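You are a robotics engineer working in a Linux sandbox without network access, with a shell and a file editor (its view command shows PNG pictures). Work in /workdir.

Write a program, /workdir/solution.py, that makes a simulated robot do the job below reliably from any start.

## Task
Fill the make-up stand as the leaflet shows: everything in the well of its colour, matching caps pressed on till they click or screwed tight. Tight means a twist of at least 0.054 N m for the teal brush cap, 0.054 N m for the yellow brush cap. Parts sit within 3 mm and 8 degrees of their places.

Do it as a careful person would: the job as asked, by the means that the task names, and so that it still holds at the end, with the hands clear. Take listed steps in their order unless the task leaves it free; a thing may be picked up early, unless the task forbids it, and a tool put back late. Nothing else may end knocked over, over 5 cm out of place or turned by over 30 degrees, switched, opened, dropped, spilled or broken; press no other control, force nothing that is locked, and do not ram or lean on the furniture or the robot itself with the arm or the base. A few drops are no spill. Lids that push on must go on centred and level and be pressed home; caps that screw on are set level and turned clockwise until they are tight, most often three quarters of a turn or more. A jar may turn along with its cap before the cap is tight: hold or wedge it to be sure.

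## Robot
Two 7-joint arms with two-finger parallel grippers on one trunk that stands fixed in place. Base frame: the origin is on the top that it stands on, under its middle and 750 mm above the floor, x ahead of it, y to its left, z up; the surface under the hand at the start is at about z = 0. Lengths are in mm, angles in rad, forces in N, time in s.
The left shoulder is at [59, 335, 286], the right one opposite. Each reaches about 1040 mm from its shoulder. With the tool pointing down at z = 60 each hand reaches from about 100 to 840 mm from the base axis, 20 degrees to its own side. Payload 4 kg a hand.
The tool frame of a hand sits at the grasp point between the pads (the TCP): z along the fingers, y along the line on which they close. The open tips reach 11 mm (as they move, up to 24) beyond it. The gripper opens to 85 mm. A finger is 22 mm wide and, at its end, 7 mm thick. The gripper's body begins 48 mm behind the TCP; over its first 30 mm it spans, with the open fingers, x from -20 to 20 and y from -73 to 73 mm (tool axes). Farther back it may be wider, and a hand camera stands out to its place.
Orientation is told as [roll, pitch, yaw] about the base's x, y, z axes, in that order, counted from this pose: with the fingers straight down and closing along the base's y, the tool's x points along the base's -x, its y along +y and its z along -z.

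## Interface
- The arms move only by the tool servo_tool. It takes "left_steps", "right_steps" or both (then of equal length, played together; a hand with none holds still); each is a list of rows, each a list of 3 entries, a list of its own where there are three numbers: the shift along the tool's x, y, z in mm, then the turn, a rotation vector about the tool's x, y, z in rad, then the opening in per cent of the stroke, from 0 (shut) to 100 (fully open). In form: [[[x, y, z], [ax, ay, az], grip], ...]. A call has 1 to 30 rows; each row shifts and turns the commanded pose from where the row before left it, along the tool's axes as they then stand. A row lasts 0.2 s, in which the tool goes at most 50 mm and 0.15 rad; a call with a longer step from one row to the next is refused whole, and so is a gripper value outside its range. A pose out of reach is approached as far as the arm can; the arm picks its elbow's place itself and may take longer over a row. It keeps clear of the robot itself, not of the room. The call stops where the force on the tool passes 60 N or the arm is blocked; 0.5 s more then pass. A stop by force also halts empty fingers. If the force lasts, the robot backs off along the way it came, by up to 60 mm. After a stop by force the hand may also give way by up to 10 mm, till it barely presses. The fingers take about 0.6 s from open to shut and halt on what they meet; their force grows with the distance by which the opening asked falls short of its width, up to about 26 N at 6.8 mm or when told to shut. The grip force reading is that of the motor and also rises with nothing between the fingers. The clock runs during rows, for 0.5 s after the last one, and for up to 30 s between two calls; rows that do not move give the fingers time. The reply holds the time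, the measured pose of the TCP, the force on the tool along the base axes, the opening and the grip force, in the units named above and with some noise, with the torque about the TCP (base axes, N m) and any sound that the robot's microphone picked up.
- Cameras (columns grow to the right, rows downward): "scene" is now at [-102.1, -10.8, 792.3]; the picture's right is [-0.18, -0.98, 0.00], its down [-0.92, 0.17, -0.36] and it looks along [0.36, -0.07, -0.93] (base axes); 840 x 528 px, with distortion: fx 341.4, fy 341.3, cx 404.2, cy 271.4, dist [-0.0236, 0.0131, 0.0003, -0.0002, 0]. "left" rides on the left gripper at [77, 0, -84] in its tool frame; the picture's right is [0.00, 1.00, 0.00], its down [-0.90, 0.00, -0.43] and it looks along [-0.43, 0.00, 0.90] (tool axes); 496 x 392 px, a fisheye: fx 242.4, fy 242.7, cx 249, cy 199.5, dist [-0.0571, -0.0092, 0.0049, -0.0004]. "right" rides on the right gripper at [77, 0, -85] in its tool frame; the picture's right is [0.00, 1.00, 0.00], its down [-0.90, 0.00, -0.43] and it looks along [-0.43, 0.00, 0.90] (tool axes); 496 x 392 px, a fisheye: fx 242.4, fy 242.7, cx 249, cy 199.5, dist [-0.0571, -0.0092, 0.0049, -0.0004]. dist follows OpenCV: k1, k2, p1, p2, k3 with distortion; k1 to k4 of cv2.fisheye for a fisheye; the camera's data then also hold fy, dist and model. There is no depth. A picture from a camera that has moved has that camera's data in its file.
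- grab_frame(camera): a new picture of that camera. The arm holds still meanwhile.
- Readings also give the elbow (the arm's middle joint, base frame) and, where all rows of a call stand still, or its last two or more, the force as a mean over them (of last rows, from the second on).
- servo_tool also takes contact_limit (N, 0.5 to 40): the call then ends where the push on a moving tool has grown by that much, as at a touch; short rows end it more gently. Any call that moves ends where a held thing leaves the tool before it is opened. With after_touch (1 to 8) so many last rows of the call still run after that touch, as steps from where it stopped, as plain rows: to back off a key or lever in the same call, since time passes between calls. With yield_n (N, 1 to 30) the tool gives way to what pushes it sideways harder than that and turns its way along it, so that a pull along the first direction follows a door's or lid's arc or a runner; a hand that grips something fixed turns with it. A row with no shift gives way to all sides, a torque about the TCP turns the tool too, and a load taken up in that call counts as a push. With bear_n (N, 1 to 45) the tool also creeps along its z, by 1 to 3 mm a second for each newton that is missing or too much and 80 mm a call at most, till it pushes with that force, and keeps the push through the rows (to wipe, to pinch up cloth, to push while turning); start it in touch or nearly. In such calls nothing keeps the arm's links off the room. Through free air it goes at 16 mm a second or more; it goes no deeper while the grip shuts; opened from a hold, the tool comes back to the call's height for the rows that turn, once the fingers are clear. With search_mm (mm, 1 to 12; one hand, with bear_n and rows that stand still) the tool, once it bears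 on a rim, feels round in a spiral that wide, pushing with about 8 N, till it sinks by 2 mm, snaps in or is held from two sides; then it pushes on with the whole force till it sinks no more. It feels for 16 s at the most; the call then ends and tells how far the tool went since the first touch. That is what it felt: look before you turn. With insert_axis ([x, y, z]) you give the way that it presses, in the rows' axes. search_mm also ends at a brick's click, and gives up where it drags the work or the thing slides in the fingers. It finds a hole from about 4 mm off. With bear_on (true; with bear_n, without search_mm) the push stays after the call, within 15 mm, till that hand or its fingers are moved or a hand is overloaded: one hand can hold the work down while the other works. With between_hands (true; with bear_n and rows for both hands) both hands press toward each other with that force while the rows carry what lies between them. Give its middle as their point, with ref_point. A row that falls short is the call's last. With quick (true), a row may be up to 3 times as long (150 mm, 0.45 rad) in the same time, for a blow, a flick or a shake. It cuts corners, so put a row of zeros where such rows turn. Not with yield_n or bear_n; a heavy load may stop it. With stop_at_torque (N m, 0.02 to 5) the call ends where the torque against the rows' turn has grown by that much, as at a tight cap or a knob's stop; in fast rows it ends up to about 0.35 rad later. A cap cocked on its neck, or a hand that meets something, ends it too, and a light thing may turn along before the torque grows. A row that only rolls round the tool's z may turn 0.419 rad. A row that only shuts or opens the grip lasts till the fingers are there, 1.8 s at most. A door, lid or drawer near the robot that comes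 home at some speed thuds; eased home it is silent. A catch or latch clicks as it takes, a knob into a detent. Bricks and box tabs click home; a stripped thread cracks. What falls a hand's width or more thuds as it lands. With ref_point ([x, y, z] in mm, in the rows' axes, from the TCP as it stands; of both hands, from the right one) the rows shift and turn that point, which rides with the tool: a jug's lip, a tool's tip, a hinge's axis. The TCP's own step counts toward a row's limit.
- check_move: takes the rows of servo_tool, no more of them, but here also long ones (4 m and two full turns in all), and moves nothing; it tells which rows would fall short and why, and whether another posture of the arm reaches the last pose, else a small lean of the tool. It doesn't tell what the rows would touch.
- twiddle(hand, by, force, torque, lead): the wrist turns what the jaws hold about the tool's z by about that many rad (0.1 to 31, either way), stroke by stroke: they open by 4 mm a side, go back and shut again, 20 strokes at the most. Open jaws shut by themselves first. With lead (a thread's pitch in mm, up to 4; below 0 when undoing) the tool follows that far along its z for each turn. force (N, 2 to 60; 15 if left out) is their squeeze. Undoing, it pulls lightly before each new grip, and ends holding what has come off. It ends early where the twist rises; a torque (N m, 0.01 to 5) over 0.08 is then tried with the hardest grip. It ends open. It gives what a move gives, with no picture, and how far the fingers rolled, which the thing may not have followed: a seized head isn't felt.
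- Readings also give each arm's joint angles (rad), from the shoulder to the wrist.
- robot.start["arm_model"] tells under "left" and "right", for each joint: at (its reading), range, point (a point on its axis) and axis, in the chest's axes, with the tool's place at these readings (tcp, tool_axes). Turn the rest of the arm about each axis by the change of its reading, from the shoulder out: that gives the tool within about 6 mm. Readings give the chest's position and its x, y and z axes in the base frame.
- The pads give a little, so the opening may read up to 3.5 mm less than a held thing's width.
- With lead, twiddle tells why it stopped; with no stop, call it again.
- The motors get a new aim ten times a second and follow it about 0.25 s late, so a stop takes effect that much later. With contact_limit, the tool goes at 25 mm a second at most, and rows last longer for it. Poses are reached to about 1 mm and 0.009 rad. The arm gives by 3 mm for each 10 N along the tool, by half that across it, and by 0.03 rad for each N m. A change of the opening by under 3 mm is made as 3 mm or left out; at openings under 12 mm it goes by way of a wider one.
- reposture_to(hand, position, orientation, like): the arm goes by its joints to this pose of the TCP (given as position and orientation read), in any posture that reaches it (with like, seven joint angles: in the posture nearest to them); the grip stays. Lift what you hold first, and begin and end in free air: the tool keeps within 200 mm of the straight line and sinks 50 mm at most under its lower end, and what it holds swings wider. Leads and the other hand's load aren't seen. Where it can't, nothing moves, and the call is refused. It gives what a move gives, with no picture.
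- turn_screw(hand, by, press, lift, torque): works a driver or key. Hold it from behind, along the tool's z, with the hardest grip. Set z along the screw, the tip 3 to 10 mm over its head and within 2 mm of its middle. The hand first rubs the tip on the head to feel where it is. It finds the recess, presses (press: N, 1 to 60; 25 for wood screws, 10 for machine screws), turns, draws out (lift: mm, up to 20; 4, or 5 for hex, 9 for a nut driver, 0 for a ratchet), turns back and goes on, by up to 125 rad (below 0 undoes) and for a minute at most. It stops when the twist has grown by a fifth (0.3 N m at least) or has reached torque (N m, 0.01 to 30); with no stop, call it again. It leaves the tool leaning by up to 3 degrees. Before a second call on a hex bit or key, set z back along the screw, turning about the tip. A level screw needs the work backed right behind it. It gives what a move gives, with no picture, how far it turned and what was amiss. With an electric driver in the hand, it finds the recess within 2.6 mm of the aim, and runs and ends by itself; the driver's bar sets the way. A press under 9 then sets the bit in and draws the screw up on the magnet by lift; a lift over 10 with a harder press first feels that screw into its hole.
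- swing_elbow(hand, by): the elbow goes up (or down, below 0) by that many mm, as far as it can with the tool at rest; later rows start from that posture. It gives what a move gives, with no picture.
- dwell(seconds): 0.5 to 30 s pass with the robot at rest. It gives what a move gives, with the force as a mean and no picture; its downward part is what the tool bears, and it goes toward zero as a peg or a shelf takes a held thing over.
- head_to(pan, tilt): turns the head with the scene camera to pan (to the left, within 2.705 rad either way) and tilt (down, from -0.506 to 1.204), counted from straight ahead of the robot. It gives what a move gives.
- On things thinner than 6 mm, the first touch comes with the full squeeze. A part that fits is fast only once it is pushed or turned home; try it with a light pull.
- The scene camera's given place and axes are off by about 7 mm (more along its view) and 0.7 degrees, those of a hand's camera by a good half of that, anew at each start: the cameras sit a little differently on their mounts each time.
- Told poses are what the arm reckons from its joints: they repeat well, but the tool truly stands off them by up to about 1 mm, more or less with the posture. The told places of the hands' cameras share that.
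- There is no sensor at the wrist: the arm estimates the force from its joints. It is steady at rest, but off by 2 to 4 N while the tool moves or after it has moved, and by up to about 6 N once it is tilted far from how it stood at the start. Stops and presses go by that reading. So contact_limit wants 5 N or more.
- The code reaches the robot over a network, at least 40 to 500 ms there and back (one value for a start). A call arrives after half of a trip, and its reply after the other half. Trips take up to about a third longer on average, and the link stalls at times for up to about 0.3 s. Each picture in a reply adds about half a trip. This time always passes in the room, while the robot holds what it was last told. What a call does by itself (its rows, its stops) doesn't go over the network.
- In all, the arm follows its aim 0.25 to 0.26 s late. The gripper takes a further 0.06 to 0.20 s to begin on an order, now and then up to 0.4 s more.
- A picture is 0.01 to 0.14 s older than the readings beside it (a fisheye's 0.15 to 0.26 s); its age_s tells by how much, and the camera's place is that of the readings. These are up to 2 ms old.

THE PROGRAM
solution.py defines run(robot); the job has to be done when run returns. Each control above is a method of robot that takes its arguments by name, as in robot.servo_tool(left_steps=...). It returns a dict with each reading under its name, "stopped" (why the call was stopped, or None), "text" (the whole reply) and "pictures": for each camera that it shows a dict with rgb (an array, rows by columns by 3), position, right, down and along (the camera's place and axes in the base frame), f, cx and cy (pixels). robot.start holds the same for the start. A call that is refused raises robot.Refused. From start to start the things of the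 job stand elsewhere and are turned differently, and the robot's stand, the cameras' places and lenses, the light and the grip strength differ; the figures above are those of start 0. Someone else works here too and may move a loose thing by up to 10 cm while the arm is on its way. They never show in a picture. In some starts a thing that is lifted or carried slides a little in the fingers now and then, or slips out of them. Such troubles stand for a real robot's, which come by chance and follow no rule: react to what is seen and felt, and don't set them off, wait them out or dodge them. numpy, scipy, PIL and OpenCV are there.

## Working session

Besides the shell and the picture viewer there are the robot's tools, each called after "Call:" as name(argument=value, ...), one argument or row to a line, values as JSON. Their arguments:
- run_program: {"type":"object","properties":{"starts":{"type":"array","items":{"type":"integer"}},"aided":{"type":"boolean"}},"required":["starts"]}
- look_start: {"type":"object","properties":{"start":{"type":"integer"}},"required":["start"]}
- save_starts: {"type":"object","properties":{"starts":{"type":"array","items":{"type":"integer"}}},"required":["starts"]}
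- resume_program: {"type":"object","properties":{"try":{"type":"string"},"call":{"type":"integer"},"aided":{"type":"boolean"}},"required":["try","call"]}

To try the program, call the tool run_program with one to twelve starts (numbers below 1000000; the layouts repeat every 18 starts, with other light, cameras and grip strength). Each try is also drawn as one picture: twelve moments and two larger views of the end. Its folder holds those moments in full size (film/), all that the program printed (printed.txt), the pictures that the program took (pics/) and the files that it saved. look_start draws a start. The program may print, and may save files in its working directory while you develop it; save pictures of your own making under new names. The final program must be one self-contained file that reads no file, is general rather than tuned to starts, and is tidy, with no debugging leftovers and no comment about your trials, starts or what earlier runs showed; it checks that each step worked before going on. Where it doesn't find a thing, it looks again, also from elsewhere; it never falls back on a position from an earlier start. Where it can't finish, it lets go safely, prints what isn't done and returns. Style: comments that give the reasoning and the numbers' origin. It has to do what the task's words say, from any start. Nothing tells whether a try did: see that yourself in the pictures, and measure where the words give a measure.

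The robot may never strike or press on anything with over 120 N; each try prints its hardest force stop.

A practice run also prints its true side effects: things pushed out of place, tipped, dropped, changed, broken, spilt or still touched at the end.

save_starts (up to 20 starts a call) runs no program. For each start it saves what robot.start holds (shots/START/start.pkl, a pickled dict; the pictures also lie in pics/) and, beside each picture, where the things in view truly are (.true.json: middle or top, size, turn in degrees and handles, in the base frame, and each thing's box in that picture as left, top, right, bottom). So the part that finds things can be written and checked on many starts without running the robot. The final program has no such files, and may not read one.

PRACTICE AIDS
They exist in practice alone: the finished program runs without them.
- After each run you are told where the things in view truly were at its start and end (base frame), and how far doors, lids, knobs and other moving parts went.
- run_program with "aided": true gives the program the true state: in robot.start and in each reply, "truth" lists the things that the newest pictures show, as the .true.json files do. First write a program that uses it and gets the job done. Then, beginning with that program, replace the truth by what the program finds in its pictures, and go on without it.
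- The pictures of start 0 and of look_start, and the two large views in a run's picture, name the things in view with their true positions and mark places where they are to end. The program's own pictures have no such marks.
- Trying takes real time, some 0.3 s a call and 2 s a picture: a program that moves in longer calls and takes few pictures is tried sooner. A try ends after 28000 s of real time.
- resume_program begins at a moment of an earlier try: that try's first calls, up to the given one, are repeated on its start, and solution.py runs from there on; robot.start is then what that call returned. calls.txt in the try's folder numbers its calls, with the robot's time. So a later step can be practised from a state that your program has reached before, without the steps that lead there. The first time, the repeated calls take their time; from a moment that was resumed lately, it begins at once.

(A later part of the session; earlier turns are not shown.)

```bash
cd /workdir && cat src/h_look.py
```

```text
from g_plan import *
# ---------------------------------------------------------------------------------------------
# Keeping the scene up to date
# ---------------------------------------------------------------------------------------------

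class Slide:
    """Follows a held part. It can only slide along the pads, the way its weight has pulled, and turn between them.

    That is what lets a single picture tell its pose, for all that it shows depth poorly.
    """

    def __init__(self, part, gripped, tool):
        self.part, self.gripped, self.downs = part, gripped, [-tool[2, :3]]
        self.far = False        # whether it has gone too far for its pose to be known well

    def follow(self, tool, view):
        """The part's pose in the tool frame: as it was gripped, unless the outline clearly lies elsewhere."""
        self.downs.append(-tool[2, :3])
        pieces = list(view.outline(self.part, tool @ self.gripped, view.usable))
        if sum(len(piece[1]) for piece in pieces) < 30:
            return self.gripped
        ways = [np.arctan2(x, z) for x, _, z in self.downs]
        ways = np.linspace(min(ways) - 0.14, max(ways) + 0.14, 3 + int(np.ptp(ways) / 0.2))
        angles = np.radians((-16, -8, -4, 0, 4, 8, 16))
        way, length, angle = np.array(list(product(ways, np.arange(-1.5, 30, 0.5), angles))).T
        shifts = length[:, None] * np.column_stack([np.sin(way), 0 * way, np.cos(way)])
        middle, scores = self.part.middle(self.gripped), 0.0
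        for paint, points, _, normals in pieces:
            moved = (apply(inverse(tool), points) - middle) @ turn(np.outer(angle, -EY)) + (middle + shifts)[:, None]
            # The light background bleeds half a pixel into the outline.
            scores += view.sharpness(paint, view.project(apply(tool, moved)) - 0.5 * normals, normals).sum(1)
        scores = scores * (1 - 0.006 * length - 0.6 * abs(angle))       # small slides are likelier
        best = np.argmax(scores)
        firm = scores[(length < 1.6) & (angle == 0)].max() >= 0.8 * scores[best]
        self.far = not firm and (length[best] > 12 or abs(angle[best]) > 0.1)
        return self.gripped if firm else nudged(self.gripped, np.append(shifts[best], angle[best] * EY), middle)


class Eyes:
    def __init__(self, robot, scene, arms):
        self.robot, self.scene, self.arms = robot, scene, arms
        self.leaflet = self.castor = self.slide = None
        self.doubted = set()    # things that a single picture didn't show in their places
        self.trusted = set()    # those of them that a look round then found there after all

    def look(self, arm):
        """A view from a hand, with the hands and what it holds blanked out."""
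        view = View(self.robot.grab_frame(camera=arm.hand)["pictures"][arm.hand], arm.mount, 0.5)
        view.usable = view.open_to(None, [make_hand(each.tool, each.width) for each in self.arms])
        if arm.held is not None:
            part = self.scene.carried
            if arm.width < 3:
                raise Hitch(f"the {part.name} has slipped out")
            arm.hold(part, self.slide.follow(arm.tool, view))
            view.usable = view.open_to(None, [Thing(part.name, part.pieces, arm.tool @ arm.held)])
        return view

    def get_bearings(self):
        """Find the boards and the furniture in the first pictures, or else in new ones from higher up."""
        pictures, views = self.robot.start["pictures"].values(), []
        for pan in (0.35, -0.35, None):
            for picture in pictures:
                views.append(View(picture, np.eye(4), 6))
                views[-1].usable = views[-1].open_to(None, [make_hand(arm.tool, arm.width) for arm in self.arms])
            boards = {hand: find_board(views, hand) for hand in HANDS}
            leaflet, castor = find_leaflet(views), boards["left"] and find_trolley(views, boards["left"])
            if pan is None or all(found is not None for found in (boards["right"], leaflet, castor)):
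                break
            self.robot.head_to(pan=pan, tilt=1.15)
            for arm in self.arms:
                arm.move(shifted(arm.aim, 30 * EZ) @ pose(turn(pan * EZ)), speed=0.5)
            pictures = [self.robot.grab_frame(camera=camera)["pictures"][camera] for camera in ("scene", *HANDS)]
        if not all(boards.values()):
            raise Hitch("the boards with the parts are not in sight")
        self.scene.boards, self.leaflet, self.castor = boards, leaflet, castor
        self.scene.furnish(leaflet, castor)

    def look_round(self, arm, centre, height=220, count=4):
        """Views from a hand that points down over a place, or as near to it as it can, and rolls between them."""
        balls = np.vstack([hand_balls(0), arm.load])
        rolls = (np.arange(count) - (count - 1) / 2) * 6.1 / count
        shifts = [0 * EX] + [radius * heading(k * np.pi / 4) for radius in range(25, 150, 25) for k in range(8)]
        for shift in shifts:
            tool = flat_pose(*(centre + shift)[:2], height, yaw_of(arm.aim @ pose(TOOL_DOWN))) @ pose(TOOL_DOWN)
            all_round = tool @ np.array([pose(turn(roll * EZ)) for roll in np.arange(0, 6.2, 0.4)])
            costs, trails = arm.stances([tool])
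            if (self.scene.room_gaps(apply(all_round, balls[:, :3]), balls[:, 3], 20).min() < 15
                    or costs.min(initial=np.inf) > 1.6):
                continue
            last_joint = trails[np.argmin(costs + abs(trails[:, 0] - arm.joints)[:, :6].max(1)), 0, 6]
            path = [tool @ pose(turn((roll - last_joint) * arm.chain.signs[6] * EZ))
                    for roll in (rolls if last_joint < 0 else -rolls)]
            with suppress(NoWay):
                arm.opening = 0.0
                arm.travel(path)
                views = [self.look(arm)]
                for goal in path[1:]:
                    arm.move(goal)
                    views.append(self.look(arm))
                return views
        raise NoWay(f"the {arm.hand} hand can't get over {np.rint(centre[:2])}")

    def nearest_arm(self, place):
        return min(self.arms, key=lambda arm: norm(arm.chain.shoulder - place) + norm(arm.aim[:3, 3] - place))

    def calibrate(self, arm):
        """Find the stand, and from it the camera's place on the hand. It fails if the stand is moved meanwhile."""
        scene = self.scene
        middle = between(*(board.frame for board in scene.boards.values()), 0.5)
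        for aside in (0, -80, 60, 0, 0):
            known = scene.stand.frame
            views = self.look_round(arm, middle[:3, 3] + aside * EX if known is None else known[:3, 3], 180, 3)
            mount, misfit = solve_mount(views, scene.stand)
            if self.find_stand(views) and misfit < 0.8:
                arm.mount = mount
                return
        raise Hitch(f"the {arm.hand} camera doesn't show the stand well")

    def survey(self):
        scene = self.scene
        self.get_bearings()
        looks = []
        for arm in self.arms[::-1]:
            self.calibrate(arm)
            views = self.look_round(arm, scene.boards[arm.hand].frame[:3, 3])
            board = scene.boards[arm.hand] = find_board(views, arm.hand) or scene.boards[arm.hand]
            if arm.hand == "right":
                scene.cloth = find_cloth(views, board)
            else:
                castor = find_trolley(views, board)
                scene.furnish(self.leaflet, self.castor if castor is None else castor)
            looks.append((views, board.frame[:3, 3]))
        self.search(looks)

    def search(self, looks):
        """Look for all missing parts in (views, middle of their region)."""
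        scene = self.scene
        for (views, centre), part in product(looks, scene.missing()):
            if part.frame is None and self.near_stand(centre):
                self.find_in_place(part, views)
        for colour in WELLS:
            # A part's shape may also fit on the other part of its colour, so each gets the first pick in turn.
            orders = permutations(part for part in scene.missing() if part.colour == colour)
            _, picks = max((self.pick_places(order, looks) for order in orders), key=lambda item: item[0])
            for part, frame, views in picks:
                part.frame, part.sunk = frame, part.sunk if frame[2, 2] > 0.9 else None
            for part, frame, views in picks:
                part.pointing = end_evidence(part, frame, views, self.masks(views, part))

    def pick_places(self, parts, looks):
        """Let parts take the best places that are left, one by one. Gives their worth, and each (part, pose, views)."""
        scene, total, picks = self.scene, 0, []
        taken = scene.others() + [
            Thing("dot", [round_piece(colour, (STAND_TOP, DOT_RADIUS + 1), at=dot)], scene.stand.frame, colour)
            for colour, (_, _, dot) in WELLS.items()]
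        for part in parts:
            part.sunk = 24 if part.kind == "blusher brush" else None        # it may stand in its holder
            board = scene.boards["right" if part.kind in HOSTS else "left"]     # the one with its socket or peg
            likely = board.middle() if part.last_seen is None else part.last_seen
            found = []
            for views, centre in looks:
                if best := search_part(part, views, taken, scene.floor_at, norm((TABLE - centre)[..., :2]) < 270):
                    far = ramp(norm(part.middle(best.frame) - likely), 120, 400)
                    found.append((max(best.gain, 20) * (1 - 0.5 * far), best.frame, views))
            if found:
                worth, frame, views = max(found, key=lambda item: item[0])
                total += worth
                picks.append((part, frame, views))
                taken.append(Thing(part.name, part.pieces, frame, part.colour))
        return total, picks

    def find_in_place(self, part, views):
        """See whether a part that was lost sight of stands in its place, having slipped in."""
        scene, host = self.scene, self.scene.host(part)
        if part.last_seen is None or host not in (None, *scene.placed):
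            return
        last_seen = part.last_seen
        scene.place(part, scene.goal(part))
        seen = match(part, part.frame, views, self.masks(views, part))
        if seen.share < LEAST_SHARE[part.kind] or seen.whole < 0.6:
            scene.lose(part)
            part.last_seen = last_seen
        elif host is None:
            scene.done.add(part)

    def review(self, place):
        """Look round over a place, and bring all that is near it up to date."""
        scene = self.scene
        views = self.look_round(self.nearest_arm(place), place)
        before = {thing: thing.middle() for thing in self.doubted if thing.frame is not None}
        if (scene.stand in self.doubted or self.near_stand(place)) and self.find_stand(views):
            self.doubted.discard(scene.stand)
        for hand, board in scene.boards.items():
            if norm((board.middle() - place)[:2]) < 150:
                scene.boards[hand] = find_board(views, hand) or board
        in_doubt = {part for part in scene.others() if part in before and norm((before[part] - place)[:2]) < 150}
        self.doubted -= in_doubt
        for part in self.gone(views, place) | in_doubt - set(scene.placed):
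            scene.lose(part)
        self.search([(views, place)])
        self.trusted |= {thing for thing, middle in before.items() if thing not in self.doubted
                         and thing.frame is not None and norm(thing.middle() - middle) < 5}

    def catch_up(self):
        """Look for doubted and missing things where they were last seen, then all over the table."""
        scene = self.scene
        left, right = (scene.boards[hand].frame[:3, 3] for hand in HANDS)
        elsewhere = [(left + right) / 2 + (x, 0, 0) for x in (70, -110)]
        elsewhere += [board + (x, side * y, 0) for x, y in ((0, 0), (130, 60), (-110, 150), (-130, -100))
                      for board, side in ((left, 1), (right, -1))]
        visited = []
        while True:
            self.doubted = {thing for thing in self.doubted if thing.frame is not None}
            wanted = [thing.middle() for thing in self.doubted] + [part.last_seen for part in scene.missing()]
            if not wanted:
                return
            wanted = [place for place in wanted if place is not None]
            elsewhere.sort(key=lambda place: norm(place - wanted[0]) if wanted else 0)
            places = [place for place in wanted + elsewhere if all(norm((place - old)[:2]) > 50 for old in visited)]
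            if not places:
                break
            visited.append(places[0])
            with suppress(NoWay):
                self.review(places[0])
        scene.given_up.update(scene.missing())
        self.doubted.clear()

    # ---- checks on the way ------------------------------------------------------------------

    def masks(self, views, part):
        """What can be seen of a part in each view."""
        others, middle = self.scene.others(part), part.middle()
        if middle[2] < STAND_TOP + 10 and self.scene.floor_at(middle) < STAND_TOP:
            others.append(self.scene.stand)
        if part in self.scene.placed:
            others = [other for other in others if other is not self.scene.host(part)]
        twins = [other for other in others if other.colour == part.colour]
        return [view.open_to(middle, others) & view.open_to(None, twins) for view in views]

    def near_stand(self, place):
        return norm((self.scene.stand.middle() - place)[:2]) < 200

    def stand_fit(self, frame, views):
        """The stand's pose near this one; None if too few of its dots are where they should be."""
        scene, before = self.scene, self.scene.stand.frame
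        scene.move_stand(frame)
        masks = [view.open_to(None, scene.others()) for view in views]
        if before is not None:
            scene.move_stand(before)
        scene.stand.frame = before

        def prior(trial):
            return np.append(level_prior(0)(trial), (trial - frame)[:2, 3] / 3)

        frame = fit(scene.stand, frame, views, masks, prior)
        rings = [apply(frame, (points + points.mean(0)) / 2) for _, points in scene.stand.pieces[1:]]
        right = sum(likeness(views[-1:], masks[-1:], colour, ring).mean() for colour, ring in zip(WELLS, rings))
        in_sight = sum(sample(masks[-1], views[-1].project(ring)).mean() for ring in rings)
        return frame if right >= 0.6 * in_sight - 0.3 else None

    def find_stand(self, views):
        """Find the stand where it was, or else anywhere in the views; tell whether it was found."""
        before = self.scene.stand.frame
        frame = None if before is None else self.stand_fit(before, views)
        for view in views[::-1]:
            if frame is None and (rough := find_stand(view)) is not None:
                frame = self.stand_fit(rough, [view])
        if frame is not None:
            self.scene.move_stand(frame)
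        return frame is not None

    def gone(self, views, place):
        """The parts round a place that the views no longer show."""
        parts = [part for part in self.scene.others()
                 if norm((part.middle() - place)[:2]) < 170 and self.scene.cap_on(part) is None]
        matches = [match(part, part.frame, views, self.masks(views, part)) for part in parts]
        return {part for part, seen in zip(parts, matches) if seen.plain and seen.whole < 0.15}

    def doubt(self, things):
        things = set(things) - self.trusted
        if things:
            self.doubted |= things
            raise Moved("the " + " and the ".join(thing.name for thing in things) + " may have been moved")

    def check_stand(self, views):
        frame = self.stand_fit(self.scene.stand.frame, views)
        if frame is None:
            self.doubt([self.scene.stand])
        elif self.scene.move_stand(frame) > 8:
            raise Moved("the stand has been moved")

    def check_round(self, views, place):
        """Make sure that nothing has been moved near a place to which a hand is about to go down."""
        sight = unit(views[-1].frame[:3, 3] - self.scene.stand.frame[:3, 3] - STAND_TOP * EZ)
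        if self.near_stand(place) and sight[2] > 0.42:      # from lower down, glare hides the dots
            self.check_stand(views)
        self.doubt(self.gone(views[-1:], place) - set(self.scene.placed))

    def refit(self, part, views):
        """Correct where a resting part is and how it is turned. Its height and slope stay."""
        before, masks = part.frame, self.masks(views, part)
        frame = fit(part, before, views, masks, resting_prior(part, before))
        seen = match(part, frame, views[-1:], masks[-1:])
        if seen.plain and max(seen.share, seen.whole) < 0.3:
            self.doubt([part])
            return
        yaw = turn_of(frame[:3, :3] @ before[:3, :3].T)[2] if part.square or abs(before[2, 2]) < 0.9 else 0.0
        core = apply(before, part.core)
        part.frame = nudged(before, np.append((apply(frame, part.core) - core) * (1, 1, 0), yaw * EZ), core)
        if part in self.scene.placed:
            self.scene.place(part, part.frame)

    def check_ends(self, part, views):
        """Make sure, from near by, which way a part points."""
        part.pointing += end_evidence(part, part.frame, views, self.masks(views, part))
        if part.pointing < -0.1:
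            part.frame, part.pointing = part.reversed(part.frame), -part.pointing
            raise Moved(f"the {part.name} points the other way")
```

```bash
cd /workdir && cat src/i_job.py; cat tmp/devwrap.py
```

```text
from h_look import *
# ---------------------------------------------------------------------------------------------
# The job
# ---------------------------------------------------------------------------------------------

TOUCH = 6.0             # N: just over the 2 to 4 N by which the force reading is off in motion
BUMP = 10.0             # N: ends a move that should meet nothing
OVERRUN = 14.0          # mm by which a move aims past a seat: the arm lags by 6 mm and gives by 2
TWIST = 0.1             # N m for the brush caps: nearly twice the 0.054 asked, as the reading is rough
TRIES = 12              # moves and hitches for one part before it is given up
# Where to feel for an opening, in steps along the pads (the way a part can slide in them) and across them.
PECKS = [(1, 0), (-1, 0), (0, 1), (0, -1), (2, 0), (-2, 0), (1, 1), (-1, -1), (1, -1), (-1, 1), (3, 0), (-3, 0)]


class Job:
    def __init__(self, robot):
        self.scene = Scene()
        readings = dict(robot.start)
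        left, right = self.arms = [Arm(robot, readings, self.scene, hand) for hand in HANDS]
        left.other, right.other = right, left
        self.eyes, self.planner = Eyes(robot, self.scene, self.arms), Planner(self.scene, self.arms)

    # ---- taking a part ----------------------------------------------------------------------

    def lower(self, arm, *goals, short=0.0):
        """Go down through poses, meeting nothing before the last `short` mm."""
        if TOUCHED in arm.feel(*goals, limit=BUMP, still=2) and apart(arm.tool, goals[-1])[0] > short + 1:
            raise Hitch(f"the {arm.hand} hand met something")

    def approach(self, part, hold):
        """Bring the open fingers round a part, looking at it from over the clutter and again from near by."""
        arm, planned = hold.arm, part.frame
        arm.opening = hold.opening
        arm.travel(way_of(hold))
        views = []
        for stage in (1, 0):
            views.append(self.eyes.look(arm))
            self.eyes.check_round(views, part.middle())
            self.eyes.refit(part, views)
            if not stage and part not in self.scene.placed:
                self.eyes.check_ends(part, views[-1:])
            path = [part.frame @ inverse(planned) @ tool for tool in hold.empty]
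            distance, angle = apart(path[0], hold.empty[0])
            if distance > 12 or angle > 0.2 or (distance > 2.5 or angle > 0.06) and not self.planner.site(
                    part, part.frame, nudge=8).gap(hold.opening, along_path(path, (0, 20, 40, 70))):
                raise Moved(f"the {part.name} is not quite where it seemed")
            arm.way_back = [tool[:3, 3] for tool in path[stage + 1:]]
            self.lower(arm, path[stage + 1], path[stage], short=0 if stage else 2.5)

    def take(self, part, hold):
        arm = hold.arm
        self.approach(part, hold)
        seen = inverse(arm.tool) @ part.frame
        arm.grip(0.0)
        self.scene.lose(part)
        width = arm.width
        if not part.measures(width):
            for twin in self.scene.others(*self.scene.placed):
                if twin.colour == part.colour and twin.measures(width):     # the two were mixed up
                    self.scene.lose(twin)
                    part.last_seen, twin.last_seen = twin.last_seen, part.last_seen
            arm.grip(hold.opening)
            raise Hitch(f"the fingers shut to {width:.1f} mm, not on the {part.name}")
        # The pads have centred the part and turned it into their plane.
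        held = pose(axes_from(seen[:3, 2] * (1, 0, 1), hold.grip.tool[1, :3]), seen[:3, 3] * (1, 0, 1))
        arm.hold(part, held)
        self.eyes.slide, part.turned = Slide(part, held, arm.tool), 0.0
        arm.way_back = [(arm.aim + goal - hold.loaded[0])[:3, 3] for goal in hold.loaded[1:]]

    # ---- putting it down --------------------------------------------------------------------

    def carry(self, arm, part, frames, drops):
        """Bring the held part over the first of these poses at which, or up to `drops` mm over which, it can be left."""
        grip = Grip(0.0, inverse(arm.held))
        for frame, drop in product(frames, drops):
            site = self.planner.site(part, shifted(frame, drop * EZ))
            for _ in range(2):
                if found := site.find_hold(arm, grip):
                    hold = found[1]
                    with suppress(NoWay):
                        arm.travel(way_of(hold)[::-1])
                        return hold, shifted(hold.loaded[0] @ inverse(grip.tool), -drop * EZ)
                    self.planner.shunned.append(hold.loaded[0])
        raise Hitch(f"the hand can't put the {part.name} there as it holds it")

    def release(self, arm, hold):
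        arm.hold(None, None)
        self.eyes.trusted.clear()
        arm.way_back = [(arm.aim + goal - hold.empty[0])[:3, 3] for goal in hold.empty[1:]]
        arm.grip(hold.opening)
        arm.withdraw()

    def lay_down(self, arm, part, spot=None):
        """Leave the held part at this spot on the table, or at any other that is free."""
        spots = [frame for _, frame in sorted(self.planner.spots(part, arm.aim[:3, 3]), key=lambda item: item[0])]
        hold, frame = self.carry(arm, part, spots if spot is None else [spot] + spots, (0, 3))
        self.eyes.check_round([self.eyes.look(arm)], frame[:3, 3])
        arm.way_back = [arm.aim[:3, 3]]
        tool = frame @ inverse(arm.held)
        leeway = 30 if self.eyes.slide.far else 10
        arm.feel(pose(tool[:3, :3], (*tool[:2, 3], arm.aim[2, 3])), shifted(tool, -leeway * EZ), limit=TOUCH)
        if arm.tool[2, 3] > tool[2, 3] + leeway:
            self.planner.shunned.append(hold.loaded[0])
            raise Hitch(f"the {part.name} met something before the table")
        part.frame = frame
        if self.eyes.slide.far:
            self.scene.lose(part)
        self.release(arm, hold)

    def peck(self, arm, part, seat):
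        """Feel round for the opening that a part has missed; tell whether it went in. The hand lifts off before
        each step aside, since dragging would push the light stand along."""
        def height():
            return arm.tool[2, 3] - seat[2, 3]

        def try_at(place, lift):
            top = (height() + lift) * EZ
            arm.move(pose(seat[:3, :3], arm.aim[:3, 3] + lift * EZ), shifted(seat, place + top), speed=0.08)
            if TOUCHED not in arm.feel(shifted(seat, place - OVERRUN * EZ), limit=TOUCH, step=3):
                raise Hitch(f"the {part.name} has met nothing")

        along = unit(np.cross(seat[:3, 1], EZ))
        steps = np.array(PECKS) @ [along, np.cross(EZ, along)]
        # Below this height the brush is in the bottle's neck, or the stick in the cap, so the error is small.
        guided = {"brush cap": 11, "lipstick cap": 23}.get(part.kind, 0)
        deepest, best = height(), np.zeros(3)
        for size, lift, enough in ((3.0, 5, max(guided, seated(part))), (1.3, 3, seated(part))):
            for place in best + size * steps:
                if deepest < enough:
                    break
                try_at(place, lift)
                if height() < deepest - 1:
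                    deepest, best = height(), place
            if deepest > guided:
                break
        if part.kind == "brush cap" and seated(part) < deepest < guided:     # nowhere deeper: it has slid in the grip
            try_at(best, 3)
            return height() < guided
        return height() < seated(part)

    def insert(self, arm, part):
        """Put the held part into its well, or a cap on its host."""
        scene, host = self.scene, self.scene.host(part)
        hold, frame = self.carry(arm, part, [scene.goal(part)], (0, 2, 4.5, 7))
        roll = inverse(scene.goal(part)) @ frame
        entry = STAND_TOP if host is None else SEATS[host.kind] + host.high[2]
        depth = entry - SEATS[part.kind] - part.low[2]

        def sight(views):
            """The tool's pose with the part on its seat, after one more look."""
            views.append(self.eyes.look(arm))
            if self.eyes.slide.far:
                raise Hitch(f"the {part.name} has slid far in the grip")
            self.eyes.check_stand(views)
            if host is not None:
                self.eyes.refit(host, views)
            return scene.goal(part) @ roll @ inverse(arm.held)

        def over(seat):
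            return shifted(seat, max(arm.aim[2, 3] - seat[2, 3], depth + 5) * EZ)

        first = []
        seat = sight(first)
        arm.way_back = [arm.aim[:3, 3]]
        self.lower(arm, over(seat), shifted(seat, (depth + 14) * EZ))
        for attempt in ("as seen", "as gripped", "feeling round"):      # glare can feign a slide
            seat = sight(first[:])
            if attempt == "as gripped":
                seat = seat @ arm.held @ inverse(self.eyes.slide.gripped)
            text = arm.feel(over(seat), shifted(seat, -OVERRUN * EZ), limit=TOUCH)
            if TOUCHED in text and (arm.tool[2, 3] - seat[2, 3] < seated(part)
                                    or attempt == "feeling round" and self.peck(arm, part, seat)):
                break
            arm.move(shifted(arm.aim, (seat[2, 3] + depth + 14 - arm.aim[2, 3]) * EZ), speed=0.2)
        else:
            self.planner.shunned.append(hold.loaded[0])
            self.eyes.doubted.add(scene.stand)
            part.pointing = 0.0
            raise Hitch(f"the {part.name} doesn't go in")
        scene.place(part, scene.goal(part))
        try:
            if host is None or part.kind == "lipstick cap" and ("snap" in text or self.press(arm)):
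                scene.done.add(part)
        finally:        # a cap that is on would take its lipstick along
            self.release(arm, hold)
        views = [self.eyes.look(arm)]
        self.eyes.check_stand(views)
        self.eyes.refit(part, views)

    # ---- making caps fast -------------------------------------------------------------------

    def press(self, arm):
        """Press straight down from a touch till a cap clicks; tell whether it did. The arm gives 0.4 mm a newton."""
        start, clicked = arm.aim, False
        for limit in (13, 22):
            clicked = clicked or "snap" in arm.feel(shifted(start, -12 * EZ), limit=limit, step=1.5)
        arm.move(arm.tool, speed=0.1)
        return clicked

    def top_hold(self, part, tips):
        """A Hold from straight above with the fingertips at this height on a part in the stand."""
        grip = Grip(0.0, pose(TOOL_DOWN, (tips + finger_tip(2 * part.radius)) * EZ))
        site = self.planner.site(part, part.frame)
        for arm in self.arms[::-1]:     # the right elbow has more room to wander while the wrist rolls
            if found := site.find_hold(arm, grip):
                return found[1]
        raise Hitch(f"no hand gets at the {part.name} from above")

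    def press_home(self, part):
        """Press a lipstick cap that didn't click in the grip with the shut fingertips."""
        hold = self.top_hold(part, part.high[2] + 22)
        self.approach(part, hold)
        hold.arm.grip(0.0)
        hold.arm.feel(shifted(hold.arm.aim, -28 * EZ), limit=TOUCH)
        if self.press(hold.arm) or hold.arm.tool[2, 3] < hold.empty[0][2, 3] - 21:
            self.scene.done.add(part)

    def screw_tight(self, part):
        """Turn a brush cap down. Its thread takes two turns of 2.6 mm; the square well holds the bottle."""
        hold = self.top_hold(part, 14)
        arm = hold.arm
        self.approach(part, hold)
        for _ in range(4):
            rolled, tight = arm.twiddle(14, TWIST, 2.6)
            part.turned += rolled
            if tight and part.turned < 7:       # too early: it sits askew, so back it off
                part.turned -= arm.twiddle(-2, TWIST, None)[0]
            elif tight and rolled < 0.5:        # a fresh grip can't turn it either
                self.scene.place(part, shifted(self.scene.goal(part), -5 * EZ))
                self.scene.done.add(part)
                break
            elif not tight and part.turned > 27:        # the thread hasn't taken: it is lifted off and set on anew
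                del self.scene.placed[part]
                break
        arm.grip(hold.opening)

    # ---- the whole --------------------------------------------------------------------------

    def deliver(self, arm, part, spot):
        """Bring the held part to a spot or (None) to its place. After a hitch it is laid down to be taken anew."""
        scene, to_stand = self.scene, spot is None
        for _ in range(7):
            try:
                arm.withdraw()
                if arm.width < 3:
                    break
                self.eyes.catch_up()
                if to_stand and scene.host(part) in (None, *scene.placed):
                    self.insert(arm, part)
                else:
                    self.lay_down(arm, part, spot)
                return
            except Hitch as hitch:
                if arm.held is None:
                    raise
                print(f"{part.name}: {hitch}")
                to_stand = to_stand and isinstance(hitch, Moved)
                with suppress(Hitch):
                    arm.play([], still=2)       # time for empty fingers to shut
        else:
            arm.way_back = [arm.aim[:3, 3]]
            with suppress(Hitch):
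                arm.feel(shifted(arm.aim, -arm.aim[2, 3] * EZ), limit=TOUCH)
        part.last_seen = arm.tool[:3, 3]
        arm.hold(None, None)
        arm.grip(2 * part.radius + 12)
        raise Moved(f"the {part.name} is out of the hand")

    def advance(self, parts, tries):
        """Make one move toward finishing these parts."""
        scene = self.scene
        for part in parts:
            if part in scene.placed:
                tries[part] += 1
                (self.screw_tight if part.kind == "brush cap" else self.press_home)(part)
                return
        # Lying parts go in aslant, which is easier while the stand is emptier.
        move = self.planner.next_move(sorted(parts, key=lambda p: (tries[p] // 4, p.frame[2, 2] > 0.99, -tries[p])))
        if move is None:
            tries.update(parts * 4)
            for part in parts:
                scene.lose(part)
            raise Hitch("no hand gets at the " + " or the ".join(part.name for part in parts))
        part, (hold, spot) = move
        tries[part if part in parts else parts[0]] += 1
        try:
            self.take(part, hold)
        except Hitch as hitch:
            if not isinstance(hitch, Moved):
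                self.planner.shunned.append(hold.empty[0])
            raise
        self.deliver(hold.arm, part, spot)

    def do_step(self, kind):
        scene, tries = self.scene, Counter()
        for _ in range(5 * TRIES):
            try:
                for arm in self.arms:
                    arm.withdraw()
                self.eyes.catch_up()
                parts = [part for part in scene.others(*scene.done) if part.kind == kind and tries[part] < TRIES
                         and scene.host(part) in (None, *scene.done)]
                if not parts:
                    return
                self.advance(parts, tries)
            except Hitch as hitch:
                print(f"{kind}: {hitch}")

    def run(self):
        self.eyes.survey()
        for _ in range(2):
            for kind in STEPS:
                self.do_step(kind)
            self.eyes.review(self.scene.stand.middle())
            if len(self.scene.done) == len(self.scene.parts):
                return


def seated(part):
    """A part that stops less than this (mm) over its seat is on it: about half the height of the last rim on its way."""
    return 3.0 if part.kind == "brush cap" else 9.0


def run(robot):
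    job = Job(robot)
    try:
        job.run()
    except Hitch as hitch:
        print(f"Stopped: {hitch}")
    left_over = [part.name for part in job.scene.parts if part not in job.scene.done]
    print("Not done: " + ", ".join(left_over) if left_over else "The stand is filled.")


# ===== dev logging =====
import pickle, time, traceback, builtins, sys
np.set_printoptions(precision=1, suppress=True, linewidth=200)
_LOG = open('log.txt', 'w'); _ST = dict(t=0.0, n=0, truth={}, job=None, pics=[], hitches=0)
def log(*a): builtins.print(f"{_ST['t']:7.1f}", *a, file=_LOG, flush=True)
def print(*a):
    _ST['hitches'] += 1; log('PRINT', *a)
_CAP = dict(hitches=20, t=2100)
class _Cap(Exception): pass
class _Proxy:
    def __init__(s, r): s._r = r; s.start = r.start; s.Refused = r.Refused
    def __getattr__(s, name):
        f = getattr(s._r, name)
        def call(**k):
            if _ST['hitches'] > _CAP['hitches'] or _ST['t'] > _CAP['t']: raise _Cap()
            try: r = f(**k)
            except s._r.Refused as e:
                log('REFUSED', name, e, *([k['hand'], [a.joints.tolist() for a in _ST['job'].arms], np.round(k['like'], 3).tolist()] if 'like' in k else [])); raise
            _ST['n'] += 1; _ST['t'] = r.get('time', _ST['t']); j = _ST['job']
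            if r.get('truth'): _ST['truth'].update({t['name']: t for t in r['truth']})
            if name == 'grab_frame':
                p = r['pictures'][k['camera']]
                _ST['pics'].append(dict(cam=k['camera'], t=_ST['t'], call=_ST['n'], p={a: b for a, b in p.items() if a != 'rgb'}, truth=r.get('truth'), who=[fr.name for fr in traceback.extract_stack()[-6:-2]],
                    tool={a.hand: a.tool for a in j.arms}, width={a.hand: a.width for a in j.arms}, mount={a.hand: a.mount for a in j.arms}, held=next((a.held for a in j.arms if a.hand == k['camera']), None), part=_ST.get('part'),
                    stand=j.scene.stand.frame, boards={h: b.frame for h, b in j.scene.boards.items()}, parts={q.name: (q.frame, q.sunk) for q in j.scene.parts}, placed=[q.name for q in j.scene.placed]))
                pickle.dump(_ST['pics'], open('pics.pkl', 'wb')); log(f"#{_ST['n']} pic {len(_ST['pics'])}")
            elif name != 'head_to':
                h = k.get('hand') or ('left' if 'left_steps' in k else 'right')
                extra = [l.replace("the force on the tool changed by as much as was asked; the commanded pose now lies on the row's line, as far along as the tool got", 'TOUCH') for l in r['text'].split('\n') if not l.startswith(('left_', 'right_', 'time', 'chest', 'head pan', 'left joints', 'right joints', 'hardest press', 'stops so'))]
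                who = [fr.name for fr in traceback.extract_stack()[-5:-1] if fr.name != 'play']
                log(f"#{_ST['n']}", h[0], '.'.join(who), len(k.get(h + '_steps', [])), np.array(r[h + '_position']), 'F', np.array(r[h + '_wrist_force']), 'w', r[h + '_gripper_width'], *extra, *(['q', np.array(r[h + '_joint angles'])] if 'travel' in who else []),
                    *(['miss', np.round(abs(np.array(k['like']) - r[h + '_joint angles']).max(), 2)] if 'like' in k else []))
            return r
        return call
def _err(part, frame):
    t = _ST['truth'].get(part.name)
    if t is None or frame is None: return ''
    return f"err {part.middle(frame) - t['centre']} tilt {np.degrees(np.arccos(np.clip(frame[2, 2], -1, 1))):.0f}/{t['tilt']}"
def _wrap(cls, name, before=None, after=None):
    f = getattr(cls, name) if isinstance(cls, type) else cls[name]
    def g(*a, **k):
        c = before(*a, **k) if before else None; t0 = time.process_time()
        r = f(*a, **k)
        if after: after(r, c, time.process_time() - t0, *a, **k)
        return r
    setattr(cls, name, g) if isinstance(cls, type) else cls.__setitem__(name, g)
def _pose(p, f): return 'None' if f is None else f"{p.middle(f)} z{np.round(f[:3, 2], 2).tolist()}"
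def _take(j, part, hold): _ST['part'] = part.name
_wrap(Job, 'take', _take)
_wrap(globals(), 'solve_mount', None, lambda r, c, dt, *a: log('MOUNT', r[0][:3, 3], round(r[1], 2)))
_wrap(Eyes, 'search', lambda e, l: e.scene.missing(), lambda r, c, dt, e, l: [log('FOUND', p.name, _pose(p, p.frame), _err(p, p.frame)) for p in c])
_wrap(Eyes, 'refit', lambda e, p, v: p.frame, lambda r, c, dt, e, p, v: log('refit', p.name, p.middle() - p.middle(c), f'{np.degrees(apart(c, p.frame)[1]):.1f}deg', _err(p, p.frame)))
_wrap(Eyes, 'check_stand', lambda e, v: e.scene.stand.frame, lambda r, c, dt, e, v: apart(c, e.scene.stand.frame)[0] > 1 and log('stand moved', (e.scene.stand.frame - c)[:2, 3], _err(Thing('make-up stand', e.scene.stand.pieces), e.scene.stand.frame)))
def _slide(r, c, dt, s, tool, v):
    t = _ST['truth'].get(s.part.name)
    log('inhand', s.part.name, *(['SLID', s.part.middle(r) - s.part.middle(s.gripped), f'{np.degrees(apart(r, s.gripped)[1]):.0f}deg'] if r is not s.gripped else []), 'true', apply(inverse(tool), t['centre']) - s.part.middle(s.gripped) if t else '')
_wrap(Slide, 'follow', None, _slide)
_wrap(Eyes, 'check_ends', lambda e, p, v: p.pointing, lambda r, c, dt, e, p, v: p.kind != 'lipstick' and abs(p.frame[2, 2]) < .9 and log('ends', p.name, round(c, 2), round(p.pointing, 2)))
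_wrap(Job, 'peck', lambda j, a, p, seat: log('PECK', p.name, 'seat', seat[:3, 3]))
_wrap(Scene, 'lose', lambda s, p: log('LOSE', p.name))
_wrap(Scene, 'furnish', lambda s, l, c: log('ROOM', *[None if f is None else f[:2, 3] for f in (l, c, s.boards['left'].frame, s.boards['right'].frame)]))
_wrap(Planner, 'next_move', None, lambda r, c, dt, *a: log('PLAN', f'{dt:.1f}s', *([r[0].name, _pose(r[0], r[0].frame), r[1].hold.arm.hand, r[1].hold.grip.slant, round(r[1].hold.grip.cost, 1), r[1].hold.opening, '->', _pose(r[0], r[1].spot)] if r else ['NONE'])))
_wrap(Job, '__init__', lambda j, r: _ST.update(job=j))
_run = run
def run(robot):
    try: _run(_Proxy(robot))
    except _Cap: log('CAPPED'); builtins.print('CAPPED')
    except Exception: log('CRASH', traceback.format_exc()); builtins.print('CRASH'); return
    finally: log('CPU', round(time.process_time()))
    j = _ST['job']; builtins.print('done', len(j.scene.done), 'hitches', _ST['hitches'] - 1)
```

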